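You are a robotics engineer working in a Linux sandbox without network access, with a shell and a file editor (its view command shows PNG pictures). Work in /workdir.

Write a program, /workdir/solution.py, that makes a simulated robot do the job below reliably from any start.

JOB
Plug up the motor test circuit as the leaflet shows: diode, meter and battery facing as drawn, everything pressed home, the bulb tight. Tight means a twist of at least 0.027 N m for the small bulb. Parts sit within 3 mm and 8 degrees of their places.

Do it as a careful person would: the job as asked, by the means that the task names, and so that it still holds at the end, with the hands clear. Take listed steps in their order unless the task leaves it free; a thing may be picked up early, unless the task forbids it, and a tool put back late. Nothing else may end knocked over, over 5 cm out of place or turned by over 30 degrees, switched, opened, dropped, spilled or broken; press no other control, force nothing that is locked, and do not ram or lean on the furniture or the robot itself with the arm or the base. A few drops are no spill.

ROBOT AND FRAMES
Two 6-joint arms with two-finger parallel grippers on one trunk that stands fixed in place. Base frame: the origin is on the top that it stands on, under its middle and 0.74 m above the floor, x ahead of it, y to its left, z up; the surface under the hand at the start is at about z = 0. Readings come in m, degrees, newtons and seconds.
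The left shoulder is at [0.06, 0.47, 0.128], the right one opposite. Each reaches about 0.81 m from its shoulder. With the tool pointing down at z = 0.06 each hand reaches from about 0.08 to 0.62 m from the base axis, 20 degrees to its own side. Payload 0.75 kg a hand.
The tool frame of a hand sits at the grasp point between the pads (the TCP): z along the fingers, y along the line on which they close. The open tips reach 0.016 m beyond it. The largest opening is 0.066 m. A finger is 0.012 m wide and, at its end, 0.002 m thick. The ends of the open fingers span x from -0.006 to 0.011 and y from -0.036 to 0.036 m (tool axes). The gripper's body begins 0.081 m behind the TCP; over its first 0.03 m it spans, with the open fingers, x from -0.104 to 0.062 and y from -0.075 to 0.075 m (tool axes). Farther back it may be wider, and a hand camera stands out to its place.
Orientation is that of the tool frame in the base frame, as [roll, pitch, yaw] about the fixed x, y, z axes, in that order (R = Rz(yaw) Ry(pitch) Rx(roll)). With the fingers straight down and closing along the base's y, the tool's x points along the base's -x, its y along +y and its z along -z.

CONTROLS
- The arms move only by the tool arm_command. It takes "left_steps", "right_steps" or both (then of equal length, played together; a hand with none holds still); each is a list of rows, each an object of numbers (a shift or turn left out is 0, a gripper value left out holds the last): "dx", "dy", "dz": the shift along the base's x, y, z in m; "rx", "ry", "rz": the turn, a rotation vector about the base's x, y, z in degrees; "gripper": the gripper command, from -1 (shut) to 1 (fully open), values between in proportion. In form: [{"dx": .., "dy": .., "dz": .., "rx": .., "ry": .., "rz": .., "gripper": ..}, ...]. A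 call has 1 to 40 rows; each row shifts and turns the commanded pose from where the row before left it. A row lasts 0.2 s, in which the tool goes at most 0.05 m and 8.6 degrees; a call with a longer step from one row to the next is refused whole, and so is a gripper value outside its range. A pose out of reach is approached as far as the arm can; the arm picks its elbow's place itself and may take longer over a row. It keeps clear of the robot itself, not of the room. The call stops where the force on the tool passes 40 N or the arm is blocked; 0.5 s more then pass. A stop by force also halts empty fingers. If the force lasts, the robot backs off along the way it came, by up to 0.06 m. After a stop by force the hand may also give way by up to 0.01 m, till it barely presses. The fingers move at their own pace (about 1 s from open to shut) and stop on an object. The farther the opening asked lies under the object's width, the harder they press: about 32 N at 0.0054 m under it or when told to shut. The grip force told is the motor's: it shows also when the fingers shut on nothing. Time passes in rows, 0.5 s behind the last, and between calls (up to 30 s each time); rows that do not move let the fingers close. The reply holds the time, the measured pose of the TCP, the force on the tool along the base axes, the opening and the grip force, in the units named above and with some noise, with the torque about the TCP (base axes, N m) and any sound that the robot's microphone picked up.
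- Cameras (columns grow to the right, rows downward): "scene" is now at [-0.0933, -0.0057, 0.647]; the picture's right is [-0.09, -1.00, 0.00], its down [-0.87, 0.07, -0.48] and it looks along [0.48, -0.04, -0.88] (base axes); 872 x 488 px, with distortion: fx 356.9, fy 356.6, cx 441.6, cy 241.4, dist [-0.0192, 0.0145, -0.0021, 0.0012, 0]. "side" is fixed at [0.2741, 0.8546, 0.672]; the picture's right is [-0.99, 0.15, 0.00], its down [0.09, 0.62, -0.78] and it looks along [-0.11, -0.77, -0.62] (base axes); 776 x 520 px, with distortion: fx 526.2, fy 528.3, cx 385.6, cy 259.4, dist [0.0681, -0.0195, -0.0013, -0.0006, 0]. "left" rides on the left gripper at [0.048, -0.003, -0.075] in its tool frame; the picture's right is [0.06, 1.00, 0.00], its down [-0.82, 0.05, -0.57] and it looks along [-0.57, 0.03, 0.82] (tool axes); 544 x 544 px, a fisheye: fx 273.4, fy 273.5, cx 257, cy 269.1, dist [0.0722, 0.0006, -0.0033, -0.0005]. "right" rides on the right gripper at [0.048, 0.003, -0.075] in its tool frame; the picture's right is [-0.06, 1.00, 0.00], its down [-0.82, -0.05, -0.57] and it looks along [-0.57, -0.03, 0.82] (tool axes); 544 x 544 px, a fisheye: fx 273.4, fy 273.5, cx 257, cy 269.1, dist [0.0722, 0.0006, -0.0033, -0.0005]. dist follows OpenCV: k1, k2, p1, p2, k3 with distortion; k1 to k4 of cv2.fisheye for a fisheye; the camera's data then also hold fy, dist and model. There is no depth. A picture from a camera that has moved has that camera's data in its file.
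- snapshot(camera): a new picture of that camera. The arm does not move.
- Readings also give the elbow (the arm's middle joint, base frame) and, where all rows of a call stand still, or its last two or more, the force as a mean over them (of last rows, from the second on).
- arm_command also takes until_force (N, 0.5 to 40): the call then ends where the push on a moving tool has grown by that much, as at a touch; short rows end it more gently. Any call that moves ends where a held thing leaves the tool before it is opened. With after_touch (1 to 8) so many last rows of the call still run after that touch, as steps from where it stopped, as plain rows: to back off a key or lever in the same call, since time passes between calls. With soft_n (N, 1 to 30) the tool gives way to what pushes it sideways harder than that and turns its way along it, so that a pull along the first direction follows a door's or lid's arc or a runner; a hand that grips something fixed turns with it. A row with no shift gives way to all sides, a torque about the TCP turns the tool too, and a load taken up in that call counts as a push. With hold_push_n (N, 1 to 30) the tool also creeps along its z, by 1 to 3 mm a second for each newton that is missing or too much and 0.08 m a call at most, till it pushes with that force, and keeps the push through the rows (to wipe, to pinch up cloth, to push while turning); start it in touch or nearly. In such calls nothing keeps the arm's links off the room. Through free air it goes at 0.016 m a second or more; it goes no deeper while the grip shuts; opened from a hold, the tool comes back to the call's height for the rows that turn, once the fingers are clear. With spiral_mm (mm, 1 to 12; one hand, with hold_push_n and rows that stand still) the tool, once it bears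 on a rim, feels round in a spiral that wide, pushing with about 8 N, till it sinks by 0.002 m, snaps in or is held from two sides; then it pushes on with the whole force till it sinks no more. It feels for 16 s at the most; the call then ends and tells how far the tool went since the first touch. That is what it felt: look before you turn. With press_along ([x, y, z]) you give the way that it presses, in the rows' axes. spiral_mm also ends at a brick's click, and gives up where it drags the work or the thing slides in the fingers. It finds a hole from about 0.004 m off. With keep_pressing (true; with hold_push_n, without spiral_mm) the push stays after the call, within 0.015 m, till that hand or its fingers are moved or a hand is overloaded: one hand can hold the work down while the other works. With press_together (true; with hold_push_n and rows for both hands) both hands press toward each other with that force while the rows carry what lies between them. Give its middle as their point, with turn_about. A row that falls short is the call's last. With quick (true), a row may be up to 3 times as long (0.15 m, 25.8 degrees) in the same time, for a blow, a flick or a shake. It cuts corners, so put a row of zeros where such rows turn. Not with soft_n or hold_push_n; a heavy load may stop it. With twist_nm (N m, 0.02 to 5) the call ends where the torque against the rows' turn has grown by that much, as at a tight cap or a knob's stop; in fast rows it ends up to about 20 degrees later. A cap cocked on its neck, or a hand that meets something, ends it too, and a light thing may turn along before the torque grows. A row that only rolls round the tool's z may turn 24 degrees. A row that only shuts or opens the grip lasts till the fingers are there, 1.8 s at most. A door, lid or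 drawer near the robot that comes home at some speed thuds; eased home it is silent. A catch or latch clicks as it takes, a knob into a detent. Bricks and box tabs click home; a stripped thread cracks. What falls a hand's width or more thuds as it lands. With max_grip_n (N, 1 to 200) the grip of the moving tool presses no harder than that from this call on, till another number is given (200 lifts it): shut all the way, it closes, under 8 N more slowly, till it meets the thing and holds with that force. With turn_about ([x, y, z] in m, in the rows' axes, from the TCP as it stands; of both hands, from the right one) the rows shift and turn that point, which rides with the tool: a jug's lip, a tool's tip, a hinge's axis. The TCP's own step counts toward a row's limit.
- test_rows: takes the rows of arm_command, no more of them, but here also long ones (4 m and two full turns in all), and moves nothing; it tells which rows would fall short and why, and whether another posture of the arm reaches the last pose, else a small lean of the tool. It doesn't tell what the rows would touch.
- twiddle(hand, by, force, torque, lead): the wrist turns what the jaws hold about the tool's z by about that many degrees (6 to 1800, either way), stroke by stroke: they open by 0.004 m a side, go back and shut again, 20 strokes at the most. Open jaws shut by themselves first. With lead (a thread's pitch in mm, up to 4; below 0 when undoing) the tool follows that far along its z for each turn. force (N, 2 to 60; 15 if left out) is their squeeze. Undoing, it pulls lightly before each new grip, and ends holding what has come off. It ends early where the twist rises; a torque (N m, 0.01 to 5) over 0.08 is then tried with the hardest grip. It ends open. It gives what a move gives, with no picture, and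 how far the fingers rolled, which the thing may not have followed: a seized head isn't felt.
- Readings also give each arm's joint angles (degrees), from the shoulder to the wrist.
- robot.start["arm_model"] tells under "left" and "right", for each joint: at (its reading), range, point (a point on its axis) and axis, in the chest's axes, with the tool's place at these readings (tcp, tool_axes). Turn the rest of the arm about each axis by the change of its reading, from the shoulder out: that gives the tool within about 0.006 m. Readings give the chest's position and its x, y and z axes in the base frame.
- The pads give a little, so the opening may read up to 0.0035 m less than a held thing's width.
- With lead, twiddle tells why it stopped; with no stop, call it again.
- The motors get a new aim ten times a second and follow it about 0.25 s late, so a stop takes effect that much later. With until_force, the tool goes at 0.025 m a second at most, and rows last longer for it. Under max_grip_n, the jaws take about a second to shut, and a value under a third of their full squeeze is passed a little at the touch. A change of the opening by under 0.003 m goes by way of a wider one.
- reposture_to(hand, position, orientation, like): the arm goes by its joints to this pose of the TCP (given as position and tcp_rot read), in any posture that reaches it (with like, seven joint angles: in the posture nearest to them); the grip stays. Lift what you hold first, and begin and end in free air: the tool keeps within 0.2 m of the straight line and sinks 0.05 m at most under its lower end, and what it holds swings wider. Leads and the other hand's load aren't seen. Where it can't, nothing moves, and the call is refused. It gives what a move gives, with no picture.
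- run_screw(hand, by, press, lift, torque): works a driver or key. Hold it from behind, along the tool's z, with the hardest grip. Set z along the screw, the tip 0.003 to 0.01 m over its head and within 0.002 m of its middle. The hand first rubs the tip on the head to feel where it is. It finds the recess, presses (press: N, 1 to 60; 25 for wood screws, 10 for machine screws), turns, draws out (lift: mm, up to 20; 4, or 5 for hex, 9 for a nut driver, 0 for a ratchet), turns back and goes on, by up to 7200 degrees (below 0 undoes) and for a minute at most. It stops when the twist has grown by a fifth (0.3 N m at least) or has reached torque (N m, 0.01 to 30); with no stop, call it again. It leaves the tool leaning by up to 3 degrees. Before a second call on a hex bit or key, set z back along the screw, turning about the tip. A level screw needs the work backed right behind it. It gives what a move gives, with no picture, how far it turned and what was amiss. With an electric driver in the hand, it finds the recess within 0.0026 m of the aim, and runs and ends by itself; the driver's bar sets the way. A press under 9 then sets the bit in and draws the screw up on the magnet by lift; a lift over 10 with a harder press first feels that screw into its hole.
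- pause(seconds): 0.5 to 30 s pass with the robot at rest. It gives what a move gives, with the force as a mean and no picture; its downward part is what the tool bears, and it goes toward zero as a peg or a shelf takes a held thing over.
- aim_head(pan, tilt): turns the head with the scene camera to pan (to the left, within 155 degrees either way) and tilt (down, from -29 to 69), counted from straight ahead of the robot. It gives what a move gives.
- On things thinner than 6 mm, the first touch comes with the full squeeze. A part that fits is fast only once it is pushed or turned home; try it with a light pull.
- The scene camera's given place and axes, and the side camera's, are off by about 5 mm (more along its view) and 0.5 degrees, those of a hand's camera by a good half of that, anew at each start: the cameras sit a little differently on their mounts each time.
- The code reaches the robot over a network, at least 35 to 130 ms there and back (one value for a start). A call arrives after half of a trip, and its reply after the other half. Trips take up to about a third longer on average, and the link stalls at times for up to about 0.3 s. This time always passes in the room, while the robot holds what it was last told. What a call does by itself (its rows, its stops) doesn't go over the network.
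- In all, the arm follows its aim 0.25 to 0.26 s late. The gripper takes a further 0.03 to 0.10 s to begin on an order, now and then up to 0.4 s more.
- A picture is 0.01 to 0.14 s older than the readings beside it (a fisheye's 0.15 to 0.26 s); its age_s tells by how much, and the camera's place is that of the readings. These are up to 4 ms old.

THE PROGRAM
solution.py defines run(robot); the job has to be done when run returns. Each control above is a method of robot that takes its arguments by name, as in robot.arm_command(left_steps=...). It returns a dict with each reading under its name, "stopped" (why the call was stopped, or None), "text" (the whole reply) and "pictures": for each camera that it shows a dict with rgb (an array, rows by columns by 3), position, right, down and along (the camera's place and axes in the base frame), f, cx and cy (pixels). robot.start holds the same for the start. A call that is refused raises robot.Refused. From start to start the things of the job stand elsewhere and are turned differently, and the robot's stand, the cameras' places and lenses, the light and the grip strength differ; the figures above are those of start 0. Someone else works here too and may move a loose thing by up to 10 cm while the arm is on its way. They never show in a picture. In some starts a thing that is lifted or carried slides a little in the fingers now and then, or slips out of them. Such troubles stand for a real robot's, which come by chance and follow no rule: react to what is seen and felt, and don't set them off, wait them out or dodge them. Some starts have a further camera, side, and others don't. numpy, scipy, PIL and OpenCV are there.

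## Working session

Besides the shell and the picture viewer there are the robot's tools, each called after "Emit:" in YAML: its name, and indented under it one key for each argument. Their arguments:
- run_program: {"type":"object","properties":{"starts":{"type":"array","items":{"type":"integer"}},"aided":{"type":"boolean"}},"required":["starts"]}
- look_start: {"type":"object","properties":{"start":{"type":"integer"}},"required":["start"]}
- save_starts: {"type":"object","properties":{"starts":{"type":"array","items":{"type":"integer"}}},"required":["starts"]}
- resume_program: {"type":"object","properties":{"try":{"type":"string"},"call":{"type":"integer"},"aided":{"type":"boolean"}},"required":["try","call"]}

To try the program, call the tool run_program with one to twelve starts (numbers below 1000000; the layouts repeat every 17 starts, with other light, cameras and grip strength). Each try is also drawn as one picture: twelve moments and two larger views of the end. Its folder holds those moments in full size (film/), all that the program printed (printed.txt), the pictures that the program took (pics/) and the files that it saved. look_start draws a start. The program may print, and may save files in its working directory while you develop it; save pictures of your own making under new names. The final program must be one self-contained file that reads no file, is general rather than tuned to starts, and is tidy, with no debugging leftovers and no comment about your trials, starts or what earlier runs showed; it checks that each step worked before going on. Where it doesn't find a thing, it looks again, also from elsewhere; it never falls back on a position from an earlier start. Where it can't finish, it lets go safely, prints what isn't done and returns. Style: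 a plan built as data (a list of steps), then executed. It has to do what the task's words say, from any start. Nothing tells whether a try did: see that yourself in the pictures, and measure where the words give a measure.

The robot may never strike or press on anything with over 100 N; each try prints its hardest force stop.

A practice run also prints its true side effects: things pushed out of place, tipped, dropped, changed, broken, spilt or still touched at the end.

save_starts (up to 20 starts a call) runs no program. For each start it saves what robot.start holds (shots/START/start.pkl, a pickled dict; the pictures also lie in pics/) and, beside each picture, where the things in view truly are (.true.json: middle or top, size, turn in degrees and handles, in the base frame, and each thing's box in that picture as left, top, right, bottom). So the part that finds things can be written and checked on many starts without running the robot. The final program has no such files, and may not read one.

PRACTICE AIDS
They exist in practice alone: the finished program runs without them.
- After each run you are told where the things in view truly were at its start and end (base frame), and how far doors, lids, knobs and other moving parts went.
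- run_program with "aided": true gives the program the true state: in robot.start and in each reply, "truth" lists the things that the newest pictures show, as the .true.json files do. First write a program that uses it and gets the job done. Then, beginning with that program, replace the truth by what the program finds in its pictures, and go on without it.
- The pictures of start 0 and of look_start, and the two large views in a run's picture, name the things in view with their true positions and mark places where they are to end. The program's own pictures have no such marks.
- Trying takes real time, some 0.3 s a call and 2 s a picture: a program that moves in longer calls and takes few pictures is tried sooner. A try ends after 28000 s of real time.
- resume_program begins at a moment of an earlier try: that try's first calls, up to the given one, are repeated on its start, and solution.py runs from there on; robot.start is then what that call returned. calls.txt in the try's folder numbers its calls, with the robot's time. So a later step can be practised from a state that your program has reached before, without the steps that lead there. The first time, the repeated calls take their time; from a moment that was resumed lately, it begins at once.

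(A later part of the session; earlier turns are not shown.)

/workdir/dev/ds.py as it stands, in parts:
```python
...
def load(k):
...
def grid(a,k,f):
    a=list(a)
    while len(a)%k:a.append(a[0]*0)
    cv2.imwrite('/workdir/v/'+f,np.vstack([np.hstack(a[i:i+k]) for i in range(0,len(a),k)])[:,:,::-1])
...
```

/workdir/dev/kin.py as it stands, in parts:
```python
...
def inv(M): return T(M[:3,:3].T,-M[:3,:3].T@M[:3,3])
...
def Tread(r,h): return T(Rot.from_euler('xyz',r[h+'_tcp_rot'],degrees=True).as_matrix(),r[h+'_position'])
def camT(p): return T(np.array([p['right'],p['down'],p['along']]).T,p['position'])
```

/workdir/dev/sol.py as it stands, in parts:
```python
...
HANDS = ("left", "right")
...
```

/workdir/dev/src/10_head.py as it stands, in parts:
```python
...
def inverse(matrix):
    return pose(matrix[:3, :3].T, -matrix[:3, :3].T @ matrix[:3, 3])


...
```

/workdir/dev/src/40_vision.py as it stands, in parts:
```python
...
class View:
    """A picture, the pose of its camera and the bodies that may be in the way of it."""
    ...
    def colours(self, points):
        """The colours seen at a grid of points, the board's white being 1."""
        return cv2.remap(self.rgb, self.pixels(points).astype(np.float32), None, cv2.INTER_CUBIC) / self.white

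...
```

```bash
cd /workdir/dev; cat kin.py; cat bd0.py; cat cal1.py; cat drv.py; cat ds.py
```

```text
import numpy as np
from scipy.spatial.transform import Rotation as Rot
SIDE={'left':-1.0,'right':1.0}
L1,L2,L3,BEND=0.30585,0.3,0.1999,np.radians(11.227)
def rx(a): c,s=np.cos(a),np.sin(a); return np.array([[1,0,0],[0,c,-s],[0,s,c]])
def ry(a): c,s=np.cos(a),np.sin(a); return np.array([[c,0,s],[0,1,0],[-s,0,c]])
def rz(a): c,s=np.cos(a),np.sin(a); return np.array([[c,-s,0],[s,c,0],[0,0,1]])
def T(R=np.eye(3),p=(0,0,0)):
    M=np.eye(4);M[:3,:3]=R;M[:3,3]=p;return M
def inv(M): return T(M[:3,:3].T,-M[:3,:3].T@M[:3,3])
def shoulder(h): return np.array([0.06,-0.47*SIDE[h],0.128])
def fk(h,q):
    s=SIDE[h]; A=rz(s*q[0]); e=shoulder(h)+L1*(A@ry(q[1]+BEND))[:,2]; F=A@ry(q[1]+q[2]); w=e+L2*F[:,2]
    R=F@rz(s*q[3])@ry(q[4])@rz(s*q[5]); return T(R,w+L3*R[:,2])
def ik(h,M):
    s=SIDE[h]; w=M[:3,3]-L3*M[:3,2]-shoulder(h); a=np.arctan2(w[1],w[0]); r=np.hypot(w[0],w[1]); d=np.linalg.norm(w)
    c=(d*d-L1*L1-L2*L2)/(2*L1*L2)
    g=np.arccos(np.clip(c,-1,1)); u=np.arctan2(r,w[2])-np.arctan2(L2*np.sin(g),L1+L2*np.cos(g))
    W=(rz(a)@ry(u+g)).T@M[:3,:3]
    return np.array([s*a,u-BEND,g+BEND,s*np.arctan2(W[1,2],W[0,2]),np.arccos(np.clip(W[2,2],-1,1)),s*np.arctan2(W[2,1],-W[2,0])])
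def qread(r,h): return np.radians(np.array(r[h+'_joint angles'])[[0,1,3,4,5,6]])
def Tread(r,h): return T(Rot.from_euler('xyz',r[h+'_tcp_rot'],degrees=True).as_matrix(),r[h+'_position'])
def camT(p): return T(np.array([p['right'],p['down'],p['along']]).T,p['position'])
from cam0 import *
from scipy.optimize import least_squares
def socks(cp=.072,rp=.056,hp=.0095): return np.array([[(c-1.5)*cp+d*hp,(1-r)*rp,0] for r in range(3) for c in range(4) for d in(-1,1)])
S=socks()
def ink(p,C,O,res=.0005):
    g=cv2.cvtColor(p['rgb'],cv2.COLOR_RGB2GRAY).astype(np.float32)
    xs=np.arange(-.2,.2,res);ys=np.arange(-.14,.14,res)
    o=ortho(g,Lens(p),C,O,xs,ys)
    bg=cv2.morphologyEx(cv2.GaussianBlur(o,(0,0),1),cv2.MORPH_CLOSE,cv2.getStructuringElement(2,(25,25)))
    return np.clip((1-o/np.maximum(bg,1))/.3,0,1)*(bg>0.5*np.percentile(bg,90)),o
def template():
    t=np.zeros((560*4,800*4),np.uint8);f=lambda P:(int(round((P[0]+.2)*8000+1.5)),int(round((P[1]+.14)*8000+1.5)))
    for r in range(3):
        s=S[r*8:r*8+8];e=[[-.142,s[0,1]]]+list(s)+[[.142,s[0,1]]]
        for i in range(0,10,2):cv2.line(t,f(e[i]),f(e[i+1]),255,11)
    for x in(-.142,.142):cv2.line(t,f([x,-.056]),f([x,.056]),255,11)
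    for s in S:cv2.circle(t,f(s),33,255,-1)
    return cv2.GaussianBlur(cv2.resize(t,(800,560),interpolation=cv2.INTER_AREA).astype(np.float32)/255,(0,0),.7)
TP=template()
def reg(p,O,C=None):
    C=camT(p) if C is None else C;lens=Lens(p)
    I,_=ink(p,C,O); m=cv2.matchTemplate(cv2.GaussianBlur(I,(0,0),5),cv2.GaussianBlur(TP,(0,0),5)[80:-80,80:-80],cv2.TM_CCORR); j,i=np.unravel_index(m.argmax(),m.shape)
    C=O@T(p=[-(i-80)*.0005,-(j-80)*.0005,0])@inv(O)@C
    for rad in(16,8,3,3):
        I,_=ink(p,C,O);idx=[];uv=[]
        for k,s in enumerate(S):
            a,b=int(round((s[0]+.2)*2000)),int(round((s[1]+.14)*2000))
            m=cv2.matchTemplate(I[b-14-rad:b+15+rad,a-14-rad:a+15+rad],TP[b-14:b+15,a-14:a+15],cv2.TM_CCOEFF_NORMED); j,i=np.unravel_index(m.argmax(),m.shape)
            if m[j,i]<(.7 if rad>3 else .85) or not(0<i<2*rad and 0<j<2*rad):continue
            sub=lambda a,b,c:(a-c)/(2*(a-2*b+c))
            d=np.array([i-rad+sub(*m[j,i-1:i+2]),j-rad+sub(*m[j-1:j+2,i]),0])*.0005
            idx.append(k);uv.append(lens.project(app(inv(C)@O,s+d)))
        if len(idx)<5:return None
        uv=np.array(uv)
        f=lambda v:(lens.project(app(inv(C@expm(v))@O,S[idx]))-uv).ravel()
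        r=least_squares(f,np.zeros(6),loss='soft_l1',f_scale=.5);C=C@expm(r.x)
    return C,idx,uv,np.sqrt(np.mean(r.fun**2))
from cal0 import *
D=pickle.load(open('/workdir/data/boardobs.pkl','rb'))
def tool(x,h,q):
    a=x[4:16] if h=='left' else x[16:28]
    return T(rz(x[2]),[x[0],x[1],x[3]])@fk(h,q+a[:6])
def eye(x,h,K): return K@expm((x[4:16] if h=='left' else x[16:28])[6:])
W=np.array([1/.0005]*3+[1/.002]*3)
def fit(obs):
    pr=np.r_[.005,.005,.005,.001,np.tile(np.r_[[.015]*3,[.04]*3,[.003]*3,[.005]*3],2)];x=np.zeros(28)
    def f(x):
        return np.r_[np.concatenate([logm(inv(o['C']@inv(o['K']))@tool(x,o['h'],o['q'])@eye(x,o['h'],o['K'])@inv(o['K']))*W for o in obs]),x/pr]
    return least_squares(f,x,x_scale=pr).x
if __name__=='__main__':
  for k in range(17):
    x=fit(D[k]);L=pickle.load(open(f'/workdir/data/s{k}.pkl','rb'));O=board_of(k)
    for v in L:
        h=v['cam']
        if h=='scene':v['C']=camT(v['pic']);continue
        M=Tread(v['r'],h);v['tool']=tool(x,h,ik(h,M));v['K']=eye(x,h,inv(M)@camT(v['pic']));v['C']=v['tool']@v['K']
    L[0]['O']=O;L[0]['x']=x
    pickle.dump(L,open(f'/workdir/data/s{k}.pkl','wb'));print(k,O[:2,3],x[:4]*1000)
import time,pickle,json
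from cam0 import *
np.set_printoptions(suppress=True,linewidth=200,precision=4)
DN=ry(np.pi); d2r=np.radians
LO=d2r([-175,-104,14,-175,-105,-175]);HI=d2r([175,70,178,175,126,175])
def ok(h,M):
    q=ik(h,M); return np.all(q>LO)and np.all(q<HI-.03) and np.linalg.norm(fk(h,q)[:3,3]-M[:3,3])<1e-4 and q[4]>.2
def row(A,B):
    d=B[:3,3]-A[:3,3];w=Rot.from_matrix(B[:3,:3]@A[:3,:3].T).as_rotvec(degrees=True)
    return dict(dx=d[0],dy=d[1],dz=d[2],rx=w[0],ry=w[1],rz=w[2])
class Drv:
    def __init__(s,robot):
        s.robot=robot;s.r=robot.start;s.cmd={h:Tread(s.r,h) for h in SIDE};s.log=[];s.verbose=True
    def go(s,hold=2,grip=None,lin=False,n=1,speed=1,**t):
        k={a:t.pop(a) for a in list(t) if a not in SIDE}
        if speed>1:k['quick']=True
        while True:
            a={};good=True
            for h,M in t.items():
                A=s.cmd[h]
                if lin: P=[T(A[:3,:3]@Rot.from_rotvec(logm(inv(A)@M)[3:]*u).as_matrix(),A[:3,3]+(M[:3,3]-A[:3,3])*u) for u in np.linspace(0,1,n+1)]
                else:
                    q0,q1=ik(h,A),ik(h,M);P=[A]+[fk(h,q0+(q1-q0)*u) for u in np.linspace(0,1,n+1)[1:]]
                R=[row(P[i],P[i+1]) for i in range(n)]
                good&=all(np.linalg.norm([x['dx'],x['dy'],x['dz']])<.049*speed and np.linalg.norm([x['rx'],x['ry'],x['rz']])<8.5*speed for x in R)
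                R+=[dict(dx=0) for _ in range(hold)]
                if grip is not None:
                    for x in R:x['gripper']=grip
                a[h+'_steps']=R;last=P[-1];t[h]=M
            if good:break
            n+=1
        for i in range(0,n+hold,40):
            s.r=s.robot.arm_command(**{x:v[i:i+40] for x,v in a.items()},**k)
        for h in t:s.cmd[h]=t[h].copy()
        if s.verbose:s.show(*t)
        return s.r
    def show(s,*hs):
        r=s.r
        for h in hs:
            M=Tread(r,h)
            print(round(r['time'],1),h,'at',M[:3,3],'err',np.round((M-s.cmd[h])[:3,3]*1000,1),np.round(Rot.from_matrix(M[:3,:3]@s.cmd[h][:3,:3].T).as_rotvec(degrees=True),1),'F',r[h+'_force'],r[h+'_wrist_torque'],r[h+'_opening'],r[h+'_grasp_force'],r['stopped'] or '',*[l for l in r['text'].split('\n') if not l.startswith(('left_','right_','time','chest','head')) and 'allow a turn' not in l])
    def snap(s,c,tag=None):
        x=s.robot.snapshot(camera=c);p=x['pictures'][c]
        s.log.append(dict(cam=c,tag=tag,pic={**p,'rgb':cv2.imencode('.png',p['rgb'])[1]},r={k:v for k,v in s.r.items() if k not in('pictures','arm_model')},truth=x.get('truth')))
        return p
    def save(s): pickle.dump(s.log,open('log.pkl','wb'))
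def load(f):
    L=pickle.load(open(f,'rb'))
    for x in L:x['pic']['rgb']=cv2.imdecode(x['pic']['rgb'],1)
    return L
import os;os.environ['OPENBLAS_NUM_THREADS']='1'
import pickle,time,sys
from sol import *
cv2.setNumThreads(1)
np.set_printoptions(suppress=True,linewidth=200,precision=3)
KIND={'link plug':LINK,'diode plug':DIODE,'resistor plug':RESISTOR,'fuse plug':FUSE,'current meter':METER,'bulb holder':HOLDER,'speed control':CONTROL,'motor plug':MOTOR,'battery plug':BATTERY,'small bulb':BULB,'control knob':KNOB,'test propeller':PROPELLER}
OPEN=fingers(WIDEST)
def load(k):
    L=pickle.load(open(f'/workdir/data/s{k}.pkl','rb'));O=L[0]['O'];B=shift([-O[0,3],-O[1,3],0]);white={}
    Q=np.c_[lattice(np.arange(-.08,.08,.01),np.arange(-.14,.14,.01))];Q=np.c_[Q,np.full(len(Q),.036)]
    for v in L:
        v['pic']['rgb']=cv2.imdecode(v['pic']['rgb'],1);h=v['cam']
        v['view']=w=View(v['pic'],B@v['C'],[1,1,1],[] if h=='scene' else [(OPEN,B@v['tool'])])
        if v['tag'] in('board','scene'):white.setdefault(h,[]).append(sample(w.rgb,w.pixels(Q[w.shows(Q)])))
    for v in L:v['view'].white=np.float32(np.median(np.vstack(white[v['cam']]),0))
    parts=[]
    for v in L:
        if v['tag'][0]=='part':
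            t=v['tag'][1]
            if not parts or parts[-1]['t']['centre']!=t['centre']:parts.append(dict(t=t,kind=KIND[t['name']],c=apply(B,np.array(t['centre'])),views=[],k=k,i=len(parts)))
            parts[-1]['views'].append(v['view'])
    return L,parts
def draw(kind,place,view,n=200,size=None,centre=None,gamma=.75):
    c=apply(place,kind.body.middle) if centre is None else centre
    p=Patch(view,c,size or kind.body.radius-12*MM);im=(255*np.clip(p.light**.4545*.85,0,1)**gamma).astype(np.uint8);f=n/im.shape[0];im=cv2.resize(im,(n,n),interpolation=cv2.INTER_CUBIC)
    o=Outline(kind.body,place,p,np.zeros(2),4)
    if len(o.points):
        for (u,v),r in zip((o.start+.5)*f-.5,o.rim):
            if 0<=u<n-1 and 0<=v<n-1:im[int(round(v)),int(round(u))]=(255,0,255) if r else(0,255,255)
    return im
def grid(a,k,f):
    a=list(a)
    while len(a)%k:a.append(a[0]*0)
    cv2.imwrite('/workdir/v/'+f,np.vstack([np.hstack(a[i:i+k]) for i in range(0,len(a),k)])[:,:,::-1])
def label(im,s):cv2.putText(im,s,(2,12),0,.42,(255,0,0));return im
```

View /workdir/start0/pics/000_scene.png

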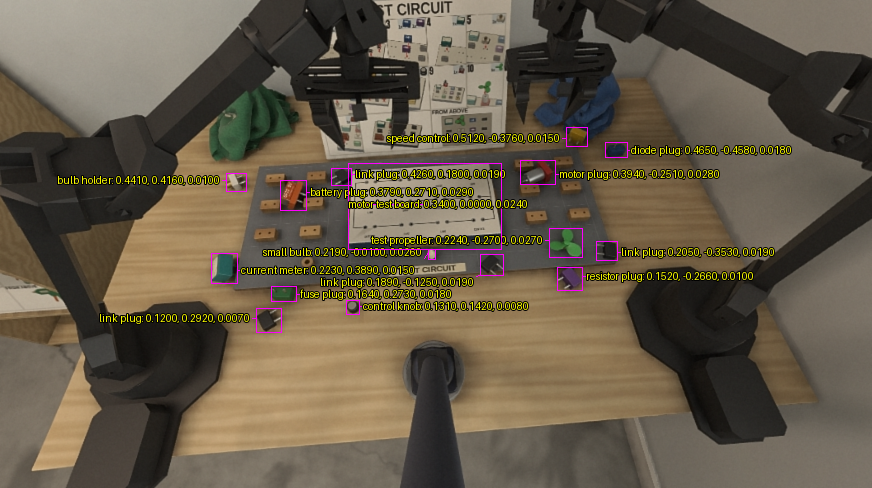

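View /workdir/start0/pics/000_side.png

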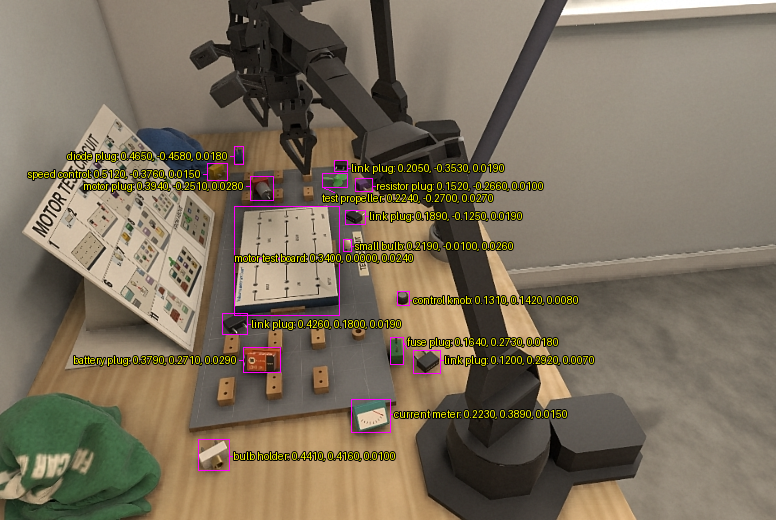

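View /workdir/start0/pics/000_left.png

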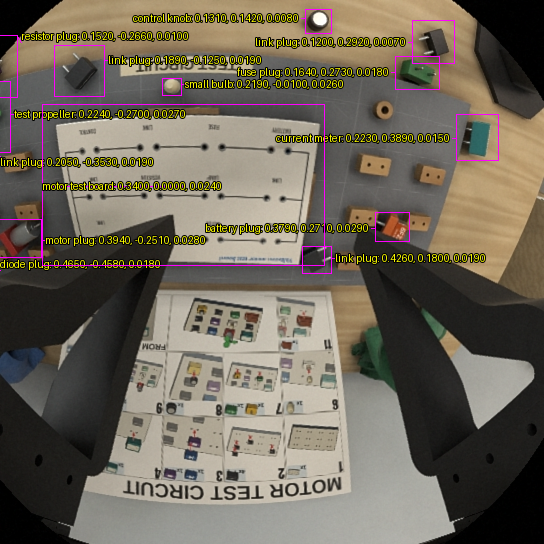

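```bash
cd /workdir/dev; cat ../start0/pics/000_left.json; echo; python3 - <<'E'
import pickle,numpy as np
from cam0 import *
np.set_printoptions(suppress=True,linewidth=200,precision=5)
for k in (0,5,9):
    s=pickle.load(open(f'/workdir/shots/{k}/start.pkl','rb'))
    for h in ('left','right'):
        p=s['pictures'][h];print(k,h,p['position'],p['right'],s[h+'_position'],s[h+'_tcp_rot']);print(inv(Tread(s,h))@camT(p))
    print(s['head pan, tilt'],s['chest position'])
print(s['text'][:1500])
for k in range(17):
    s=pickle.load(open(f'/workdir/shots/{k}/start.pkl','rb'));print(k,s['left_position'],s['right_position'],s['left_tcp_rot'],s['head pan, tilt'],list(s['pictures']))
E
cat cal0.py; cat cam0.py
```

```text
{"position": [0.2371, 0.056, 0.3462], "right": [-0.0569, 0.9983, 0.0105], "down": [0.8216, 0.0409, 0.5686], "along": [0.5673, 0.041, -0.8225], "f": 273.4, "cx": 257.0, "cy": 269.1, "fy": 273.5, "dist": [0.0722, 0.0006, -0.0033, -0.0005], "model": "fisheye", "age_s": 0.207}
0 left [0.2371 0.056  0.3462] [-0.0569  0.9983  0.0105] [0.283, 0.0599, 0.271] [179.4, -0.4, 179.9]
[[ 0.05871 -0.81754 -0.57296  0.04642]
 [ 0.99825  0.04835  0.03342 -0.0032 ]
 [ 0.00036 -0.57385  0.81891 -0.07492]
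 [ 0.       0.       0.       1.     ]]
0 right [ 0.3152 -0.2055  0.3059] [ 0.0594  0.9982 -0.0083] [0.3618, -0.2096, 0.2304] [-179.5, -0.5, 180.0]
[[-0.05947 -0.81742 -0.57287  0.04726]
 [ 0.99823 -0.04921 -0.03335  0.00344]
 [-0.00093 -0.57385  0.81895 -0.07512]
 [ 0.       0.       0.       1.     ]]
[-4.9, 61.2] [-0.0, -0.0002, 0.1279]
5 left [0.3004 0.0633 0.3041] [-0.0591  0.9982  0.0123] [0.3484, 0.0659, 0.2286] [179.3, -0.5, -180.0]
[[ 0.05921 -0.816   -0.57495  0.04866]
 [ 0.99827  0.04854  0.03382 -0.00168]
 [ 0.00041 -0.57599  0.81749 -0.0751 ]
 [ 0.       0.       0.       1.     ]]
5 right [ 0.3108 -0.2139  0.3053] [ 0.0575  0.9983 -0.0088] [0.3581, -0.2163, 0.2301] [-179.5, -0.6, -179.9]
[[-0.05933 -0.81593 -0.57512  0.04808]
 [ 0.99823 -0.04876 -0.03366  0.00183]
 [-0.00053 -0.57607  0.81735 -0.07472]
 [ 0.       0.       0.       1.     ]]
[-8.3, 57.8] [0.0, 0.0001, 0.128]
9 left [0.2721 0.1538 0.326 ] [-0.0632  0.998   0.0093] [0.3182, 0.1566, 0.2508] [179.5, -0.4, -179.9]
[[ 0.06152 -0.81598 -0.57489  0.04663]
 [ 0.99815  0.0502   0.03547 -0.00207]
 [-0.00016 -0.57599  0.81745 -0.0749 ]
 [ 0.       0.       0.       1.     ]]
9 right [ 0.2893 -0.1043  0.3046] [ 0.0523  0.9986 -0.0092] [0.3375, -0.1078, 0.2294] [-179.5, -0.5, -179.7]
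[[-0.05761 -0.81609 -0.57515  0.04884]
 [ 0.99835 -0.04713 -0.03314  0.0031 ]
 [-0.00001 -0.57605  0.81743 -0.07481]
 [ 0.       0.       0.       1.     ]]
[4.0, 53.0] [-0.0, 0.0002, 0.128]
time: 0.0
left_position: [0.3182, 0.1566, 0.2508]
left_tcp_rot: [179.5, -0.4, -179.9]
left_force: [-0.9, 0.1, 0.4]
left_wrist_torque: [-0.01, 0.01, 0.0]
left_opening: 0.0659
left_grasp_force: 0.1
left_joint angles: [50.5, 10.0, 0.0, 72.8, 0.0, 97.8, 50.5]
left_elbow: [0.13, 0.3839, 0.4128]
right_position: [0.3375, -0.1078, 0.2294]
right_tcp_rot: [-179.5, -0.5, -179.7]
right_force: [0.1, -0.5, -0.9]
right_wrist_torque: [0.03, -0.03, 0.02]
right_opening: 0.0659
right_grasp_force: 0.1
right_joint angles: [52.5, 20.6, 0.0, 61.5, 0.1, 98.6, 52.2]
right_elbow: [0.1579, -0.3421, 0.3879]
chest position: [-0.0, 0.0002, 0.128]
chest axes: [[1.0, 0.0004, 0.0], [-0.0004, 1.0, 0.0], [0.0, 0.0, 1.0]]
head pan, tilt: [4.0, 53.0]
0 [0.283, 0.0599, 0.271] [0.3618, -0.2096, 0.2304] [179.4, -0.4, 179.9] [-4.9, 61.2] ['scene', 'right', 'left', 'side']
1 [0.3386, 0.1041, 0.2297] [0.2684, -0.1099, 0.2829] [179.5, -0.2, -180.0] [-10.2, 54.8] ['scene', 'right', 'left', 'side']
2 [0.3604, 0.2127, 0.2302] [0.3313, -0.1249, 0.2651] [179.6, -0.4, -179.9] [-5.4, 68.8] ['scene', 'right', 'left', 'side']
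3 [0.3145, 0.1635, 0.2749] [0.3393, -0.1003, 0.2293] [179.5, -0.4, 180.0] [-7.4, 56.5] ['scene', 'right', 'left', 'side']
4 [0.3525, 0.0358, 0.2272] [0.3452, -0.2364, 0.2309] [179.3, -0.4, 180.0] [-14.0, 58.4] ['scene', 'right', 'left', 'side']
5 [0.3484, 0.0659, 0.2286] [0.3581, -0.2163, 0.2301] [179.3, -0.5, -180.0] [-8.3, 57.8] ['scene', 'right', 'left', 'side']
6 [0.3451, 0.0814, 0.2291] [0.3119, -0.1676, 0.2302] [179.4, -0.4, 179.9] [1.9, 62.1] ['scene', 'right', 'left', 'side']
7 [0.314, 0.164, 0.2301] [0.2729, -0.0978, 0.2731] [179.4, -0.4, -180.0] [13.5, 66.6] ['scene', 'right', 'left', 'side']
8 [0.2898, 0.0175, 0.2281] [0.2704, -0.2291, 0.3216] [179.2, -0.4, 179.9] [1.1, 61.7] ['scene', 'right', 'left', 'side']
9 [0.3182, 0.1566, 0.2508] [0.3375, -0.1078, 0.2294] [179.5, -0.4, -179.9] [4.0, 53.0] ['scene', 'right', 'left', 'side']
10 [0.3075, 0.1765, 0.261] [0.3402, -0.0986, 0.2279] [179.5, -0.4, 180.0] [-3.7, 57.0] ['scene', 'right', 'left', 'side']
11 [0.3252, 0.1412, 0.2296] [0.318, -0.1559, 0.23] [179.4, -0.4, -180.0] [-6.1, 58.7] ['scene', 'right', 'left', 'side']
12 [0.274, 0.0965, 0.28] [0.3633, -0.207, 0.2299] [179.4, -0.3, 179.9] [-3.4, 59.1] ['scene', 'right', 'left', 'side']
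13 [0.2865, 0.2091, 0.2819] [0.2899, -0.0146, 0.228] [179.7, -0.4, 179.9] [-10.2, 55.4] ['scene', 'right', 'left', 'side']
14 [0.2877, 0.2074, 0.2885] [0.3971, -0.4706, 0.2843] [179.6, -0.3, 180.0] [9.4, 64.3] ['scene', 'right', 'left', 'side']
15 [0.3094, 0.1727, 0.2595] [0.3438, -0.0851, 0.2286] [179.4, -0.4, 180.0] [3.2, 67.1] ['scene', 'right', 'left', 'side']
16 [0.3445, 0.0839, 0.2289] [0.3225, -0.1461, 0.2295] [179.5, -0.4, -180.0] [2.1, 61.6] ['scene', 'right', 'left', 'side']
from drv import *
from bd0 import reg,S
import sys
from scipy.optimize import least_squares
def board_of(k):
    tr=json.load(open(f'/workdir/shots/{k}/pics/000_scene.true.json'))['things']
    p=[t for t in tr if 'propeller' in t['name']][0]['centre'];return T(rz(-np.pi/2),[p[0]+.116,p[1]+.27,.036])
if __name__=='__main__':
    out={}
    for k in range(17):
        L=load(f'/workdir/data/s{k}.pkl');O=board_of(k);obs=[]
        for i,x in enumerate(L):
            if x['cam']=='scene':continue
            if x['tag'] not in('board',):continue
            r=reg(x['pic'],O)
            if r is None or r[3]>.3 or len(r[1])<8:continue
            h=x['cam'];M=Tread(x['r'],h)
            obs.append(dict(i=i,h=h,q=ik(h,M),K=inv(M)@camT(x['pic']),C=r[0],n=len(r[1]),F=x['r'][h+'_force'],idx=r[1],uv=r[2],lens=Lens(x['pic'])))
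        out[k]=obs;print(k,len(obs),[o['n'] for o in obs])
    pickle.dump(out,open('/workdir/data/boardobs.pkl','wb'))
import numpy as np, cv2
from kin import *
class Lens:
    def __init__(s,p):
        s.fx,s.fy,s.cx,s.cy=p['f'],p.get('fy',p['f']),p['cx'],p['cy']; s.k=np.array(p.get('dist',[0]*5),float); s.fish=p.get('model')=='fisheye'
        s.h,s.w=p['rgb'].shape[:2]
    def project(s,P):
        x,y,z=P[...,0],P[...,1],P[...,2];k=s.k
        if s.fish:
            r=np.maximum(np.hypot(x,y),1e-9); t=np.arctan2(r,z); t2=t*t
            g=t*(1+t2*(k[0]+t2*(k[1]+t2*(k[2]+t2*k[3]))))/r; u,v=x*g,y*g
        else:
            z=np.maximum(z,1e-3);x,y=x/z,y/z;r2=x*x+y*y;g=1+r2*(k[0]+r2*(k[1]+r2*k[4]))
            u=x*g+2*k[2]*x*y+k[3]*(r2+2*x*x); v=y*g+k[2]*(r2+2*y*y)+2*k[3]*x*y
        return np.stack([s.cx+s.fx*u,s.cy+s.fy*v],-1)
    def rays(s,uv):
        u,v=(uv[...,0]-s.cx)/s.fx,(uv[...,1]-s.cy)/s.fy;k=s.k
        if s.fish:
            d=np.maximum(np.hypot(u,v),1e-9);t=d.copy()
            for _ in range(8):
                t2=t*t;t=d/(1+t2*(k[0]+t2*(k[1]+t2*(k[2]+t2*k[3]))))
            g=np.sin(t)/d; return np.stack([u*g,v*g,np.cos(t)],-1)
        x,y=u.copy(),v.copy()
        for _ in range(8):
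            r2=x*x+y*y;g=1+r2*(k[0]+r2*(k[1]+r2*k[4]))
            x,y=(u-2*k[2]*x*y-k[3]*(r2+2*x*x))/g,(v-k[2]*(r2+2*y*y)-2*k[3]*x*y)/g
        n=np.sqrt(x*x+y*y+1); return np.stack([x/n,y/n,1/n],-1)
def app(M,P): return P@M[:3,:3].T+M[:3,3]
def ortho(img,lens,C,O,xs,ys,z=0):
    X,Y=np.meshgrid(xs,ys); P=np.stack([X,Y,np.full_like(X,z)],-1)
    uv=lens.project(app(inv(C)@O,P)).astype(np.float32)
    return cv2.remap(img,uv[...,0],uv[...,1],cv2.INTER_CUBIC)
def expm(v): return T(Rot.from_rotvec(v[3:]).as_matrix(),v[:3])
def logm(M): return np.r_[M[:3,3],Rot.from_matrix(M[:3,:3]).as_rotvec()]
```

```bash
cd /workdir; ls runs; ls runs/008*/ | head -30; cat solution.py | head -70; ls data v
```

```text
002_start1
003_start0
004_start0
005_start0
005_start3
006_start0
006_start1
006_start2
006_start3
006_start4
006_start5
007_start10
007_start11
007_start12
007_start13
007_start14
007_start15
007_start16
007_start6
007_start7
007_start8
007_start9
008_start0
008_start3
008_start7
runs/008_start0/:
calls.txt
film
film.png
log.pkl
pics
printed.txt
solution.py
sys.pkl

runs/008_start3/:
calls.txt
film
film.png
log.pkl
pics
printed.txt
solution.py
sys.pkl

runs/008_start7/:
calls.txt
film
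film.png
log.pkl
pics
printed.txt
solution.py
sys.pkl
import sys; sys.path.insert(0,'/workdir/dev')
from drv import *
def frame(z,y):
    z=np.array(z,float);z/=np.linalg.norm(z);y=np.array(y,float);y-=z*(y@z);y/=np.linalg.norm(y);return np.array([np.cross(y,z),y,z]).T
def run(robot):
    b=Drv(robot);b.verbose=False;L=[]
    b.go(left=T(DN,[.27,.5,.3]),right=T(rz(d2r(90))@DN,[.33,-.08,.2]))
    b.go(right=T(rz(d2r(90))@DN,[.33,-.08,.10]),hold=0)
    h='right';q=ik(h,b.cmd[h])
    def step(dq):
        q[:]+=dq;b.go(right=fk(h,q),hold=0);r=b.r
        L.append(dict(t=r['time'],qc=q.copy(),q=qread(r,h),M=Tread(r,h),F=r[h+'_force'],W=r[h+'_wrist_torque']))
    for i in range(14):step(0)
    for j in range(6):
        e=np.eye(6)[j]*d2r([.12,.3,.3,.4,.4,.4][j])
        for s,n in((-1,8),(0,4),(1,16),(0,4),(-1,8)):
            for i in range(n):step(s*e)
    pickle.dump(L,open('sys.pkl','wb'))
    b.verbose=True
    b.go(right=T(DN,[.3,-.25,.25]))
    H=np.array([.3,0,.16])
    for name,RA,RB in(('V',frame([0,-1,-1],[-1,0,0]),frame([0,1,-1],[0,1,1])),('face',frame([0,-1,0],[-1,0,0]),frame([0,1,0],[0,0,1]))):
        print(name,np.degrees(ik('left',T(RA,H))),np.degrees(ik('right',T(RB,H))),RA[:,0],RB[:,0])
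        if name=='face':H=np.array([.33,0,.25])
        b.go(left=T(RA,H-RA[:,2]*.08),right=T(RB,H-RB[:,2]*.08),grip=1)
        b.go(left=T(RA,H),lin=True,grip=0.0)
        b.go(right=T(RB,H-RB[:,2]*.04),lin=True,grip=0.0)
        for d in(.02,.01,0):
            b.go(right=T(RB,H-RB[:,2]*d),lin=True)
        for c in('scene','left','right'):b.snap(c)
        b.go(left=T(RA,H-RA[:,2]*.1),right=T(RB,H-RB[:,2]*.1),lin=True)
    b.save()
data:
boardobs.pkl
boot.pkl
fits.pkl
s0.pkl
s1.pkl
s10.pkl
s11.pkl
s12.pkl
s13.pkl
s14.pkl
s15.pkl
s16.pkl
s2.pkl
s3.pkl
s4.pkl
s5.pkl
s6.pkl
s7.pkl
s8.pkl
s9.pkl

v:
a.png
b.png
c.png
leaf.png
m0.png
m1.png
m2.png
p_battery_plug.png
p_bulb_holder.png
p_control_knob.png
p_current_meter.png
p_diode_plug.png
p_fuse_plug.png
p_link_plug.png
p_motor_plug.png
p_resistor_plug.png
p_small_bulb.png
p_speed_control.png
p_test_propeller.png
```

```bash
cd /workdir/dev; cat > tips.py <<'E'
from ds import *
import kin
ims=[]
for k in range(0,17):
    L=pickle.load(open(f'/workdir/data/s{k}.pkl','rb'))
    for h in HANDS:
        v=[v for v in L if v['cam']==h and v['tag']=='board'][0]
        v['pic']['rgb']=cv2.imdecode(v['pic']['rgb'],1)
        K0=inverse(kin.Tread(v['r'],h))@kin.camT(v['pic'])
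        if h=='left':print(k,K0[:3,3]*1000,v['K'][:3,3]*1000,v['r'][h+'_opening'])
        w=View(v['pic'],v['K'],[1,1,1])
        for s in(-1,1):
            xs=np.arange(-.01,.016,.0002);ys=np.arange(.025,.043,.0002)
            P=np.stack([*np.meshgrid(xs,ys*s,indexing='ij'),np.full((len(xs),len(ys)),.016)],-1)
            im=np.clip(w.colours(P),0,255).astype(np.uint8)
            o=v['r'][h+'_opening']/2
            for x in(-.003,.0085):im[int(round((x+.01)/.0002)),::4]=(255,0,0)
            im[::4,int(round((o-.025)/.0002))]=(255,0,0)
            ims.append(im)
grid(ims,16,'a.png')
E
python3 tips.py
```

```text
0 [ 46.984  -3.356 -75.038] [ 46.767  -6.691 -69.4  ] 0.066
1 [ 47.228  -1.651 -75.221] [ 46.789  -1.654 -77.813] 0.066
2 [ 46.185  -3.707 -75.035] [ 46.296  -1.724 -75.787] 0.066
3 [ 45.994  -2.969 -75.066] [ 45.824  -3.798 -76.384] 0.0661
4 [ 47.062  -3.5   -75.036] [ 46.817  -5.642 -75.644] 0.0659
5 [ 48.634  -1.978 -75.209] [ 49.112   0.216 -76.202] 0.066
6 [ 48.558  -3.077 -75.016] [ 50.433  -0.757 -77.672] 0.0661
7 [ 48.659  -1.623 -75.037] [ 43.686  -1.671 -69.771] 0.0661
8 [ 46.563  -2.031 -75.134] [ 43.907  -3.256 -70.833] 0.066
9 [ 46.563  -1.906 -75.249] [ 44.715  -1.73  -74.794] 0.0659
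10 [ 48.205  -2.192 -75.017] [ 43.587   0.522 -68.847] 0.0659
11 [ 47.492  -1.313 -75.05 ] [ 47.724   0.914 -78.503] 0.0661
12 [ 47.594  -3.769 -75.159] [ 48.083  -3.856 -76.638] 0.0659
13 [ 48.761  -1.909 -74.741] [ 49.301  -0.785 -73.837] 0.066
14 [ 47.523  -1.782 -75.17 ] [ 44.422   0.351 -76.178] 0.0659
15 [ 46.438  -3.4   -75.063] [ 48.086  -4.073 -73.815] 0.066
16 [ 47.031  -3.6   -75.018] [ 46.796  -1.09  -74.66 ] 0.0661
```

View /workdir/v/a.png

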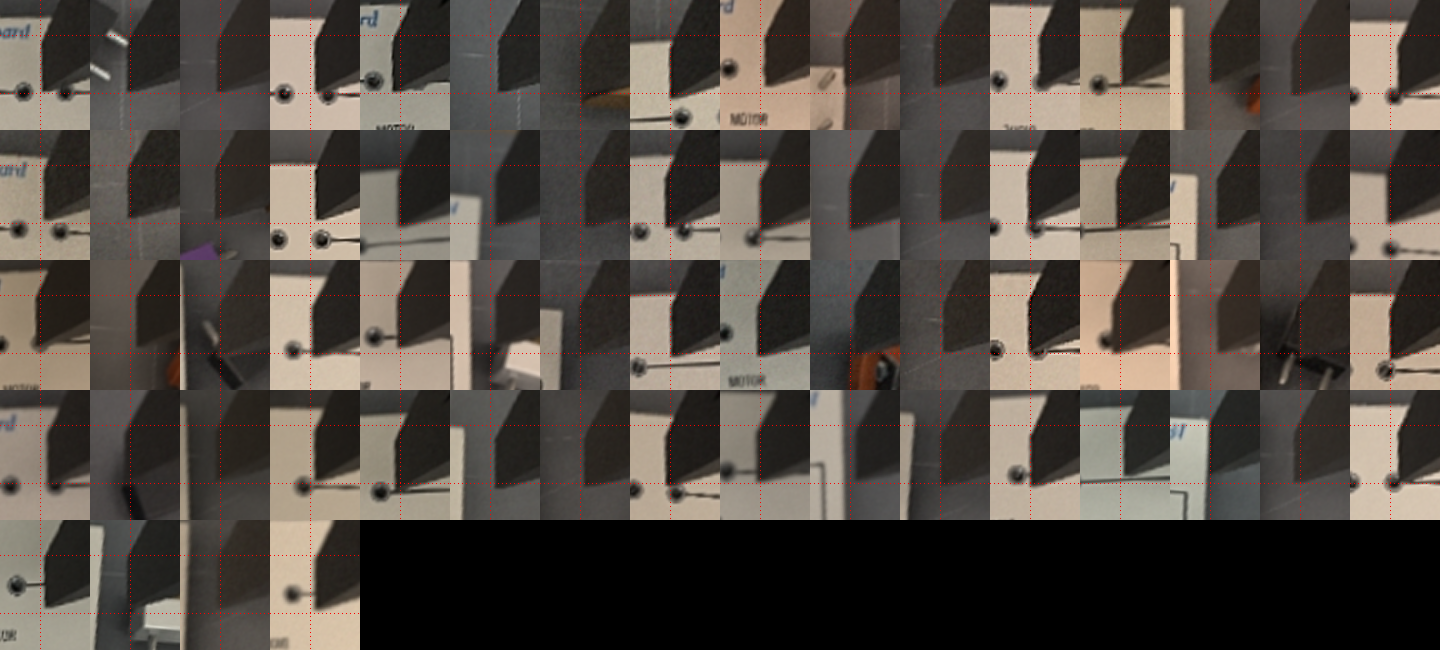

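```bash
cd /workdir; cat runs/007_start10/solution.py; cat dev/ev1.py; head -20 runs/007_start10/calls.txt
```

```text
import sys; sys.path.insert(0,'/workdir/dev')
from drv import *
def run(robot):
    t0=time.time();b=Drv(robot);b.verbose=False;tr=robot.start['truth']
    prop=[t for t in tr if 'propeller' in t['name']][0]['centre'];bx,by=prop[0]+.116,prop[1]+.27
    park={h:fk(h,d2r([-10,-30,105,0,100,-10])) for h in SIDE}
    park={h:T(rz(0)@DN,[.27,-SIDE[h]*.52,.30]) for h in SIDE}
    b.go(**park)
    for pan,tilt in((0,62),(25,60),(-25,60)):
        b.r=robot.aim_head(pan=pan,tilt=tilt);b.snap('scene','scene')
    for h in SIDE:
        s=-SIDE[h];y0=by+s*.06 if h=='right' else max(by+.05,.02)
        for (dx,dy,z,yaw,tx,ty) in((.02,.03,.16,0,0,0),(-.02,.02,.13,-s*80,0,0),(0,0,.13,-s*150,0,0),(0,.02,.13,-s*30,-s*25,0),(-.02,.06,.14,-s*30,s*10,-25),(.03,.06,.14,0,0,25)):
            M=T(rx(d2r(tx))@ry(d2r(ty))@rz(d2r(yaw))@DN,[bx+dx,y0+s*dy,z])
            if ok(h,M): b.go(**{h:M},speed=1.8);b.snap(h,'board')
        for p in([bx+.09,by+s*.25,.17],[bx+.09,s*.40,.17],[bx-.08,s*.36,.17],[bx-.1,by+s*.18,.17]):
            M=T(DN,p)
            if ok(h,M): b.go(**{h:M});b.snap(h,'survey')
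        things=[t for t in tr if t['name'] not in('motor test board','circuit leaflet','blue club t-shirt') and (t['centre'][1]>0)==(h=='left')]
        things.sort(key=lambda t:np.arctan2(t['centre'][1]*s-.47,t['centre'][0]))
        yaws=[0,80]
        for t in things:
            c=np.array(t['centre']);head=np.arctan2(c[1]-s*.47,c[0]-.06)
            for i,y in enumerate(yaws):
                for lean in(0,15,30):
                    yaw=head-s*d2r(y)
                    if c[0]>bx+.09 and abs(c[1]-by)<.33:yaw=-s*d2r(95+y)
                    R=rz(head)@ry(d2r(-lean))@rz(yaw-head)@DN
                    M=T(R,c-R@np.array([.02 if y==0 else 0,0,.075 if y==0 else .06]))
                    if ok(h,M) and ik(h,M)[2]<d2r(165):
                        b.go(**{h:M},speed=1.8);b.snap(h,('part',t));break
                else:print('unreachable',t)
            yaws=yaws[::-1]
        M=b.cmd[h].copy();M[2,3]=.2;b.go(**{h:M},hold=0)
        if h=='right':
            b.go(right=T(ry(d2r(-45))@DN,[bx+.1,by-.11,.14]),speed=1.8);b.snap(h,'leaf');b.go(right=T(DN,[bx,by-.11,.2]))
        b.go(**{h:park[h]},speed=1.8)
    b.save();print('wall',t0,time.time()-t0)
from ds import *
from multiprocessing import Pool
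names=sys.argv[1].split(',') if len(sys.argv)>1 and sys.argv[1]!='all' else None
B={(r['k'],r['i']):r['place'] for r in pickle.load(open('/workdir/data/boot.pkl','rb'))}
def core(p):return apply(B[p['k'],p['i']],p['kind'].core)
def one(k):
    L,parts=load(k);out=[];rng=np.random.default_rng(k)
    for p in parts:
        kind=p['kind']
        if (k,p['i']) in((5,8),(11,8)) or names and kind.name not in names or len(p['views'])<2:continue
        t0=time.process_time();fits=search_pose(kind,p['views'],core(p)+rng.normal(0,.003,3)+(0,0,0));f=fits[0]
        err=(apply(f.place,kind.body.middle)-p['c'])*1000;tilt=np.degrees(np.arccos(np.clip(f.place[2,2],-1,1)))
        rest=[g.score for g in fits if not alike(kind,g.place,f.place,20*DEG)]
        bad=np.linalg.norm(err)>4.5+2*(kind is PROPELLER) or abs(tilt-p['t']['tilt'])>8
        ims=[draw(kind,f.place,v) for v in p['views']];label(ims[0],'%d.%d t%d/%d'%(k,p['i'],tilt,p['t']['tilt']));label(ims[1],'%d m%d s%.2f'%(f.score,f.score-max(rest,default=0),f.share))
        out.append(dict(k=k,i=p['i'],name=kind.name,place=f.place,err=err,dt=tilt-p['t']['tilt'],bad=bad,score=f.score,margin=f.score-max(rest,default=0),share=f.share,ims=ims,t=time.process_time()-t0))
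    return out
if __name__=='__main__':
    R=sum(Pool(2).map(one,range(17),1),[])
    if not names:pickle.dump(R,open('/workdir/data/fits.pkl','wb'))
    for n in sorted({r['name'] for r in R}):
        A=[r for r in R if r['name']==n];G=[r for r in A if not r['bad']] or A
        print('%-14s n %d bad %d'%(n,len(A),sum(r['bad'] for r in A)),'err',np.mean([r['err'] for r in G],0).round(1),np.std([r['err'] for r in G],0).round(1),'tilt %.1f'%np.std([r['dt'] for r in G]),'score',np.percentile([r['score'] for r in G],[0,50]).round(),'margin',np.percentile([r['margin'] for r in G],[0,15,50]).round(),'share',np.percentile([r['share'] for r in G],[0,50]).round(2),'t %.1f'%np.mean([r['t'] for r in A]))
    B=sorted(R,key=lambda r:(not r['bad'],r['margin']))[:20]
    grid([i for r in B for i in r['ims']],8,'a.png')
1 3.6 s arm_command
2 4.8 s aim_head
3 4.8 s snapshot
4 6.2 s aim_head
5 6.3 s snapshot
6 7.9 s aim_head
7 8.0 s snapshot
8 10.6 s arm_command
9 10.7 s snapshot
10 12.9 s arm_command
11 12.9 s snapshot
12 14.9 s arm_command
13 15.0 s snapshot
14 17.9 s arm_command
15 18.0 s snapshot
16 19.8 s arm_command
17 19.9 s snapshot
18 21.9 s arm_command
19 21.9 s snapshot
20 23.5 s arm_command
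```

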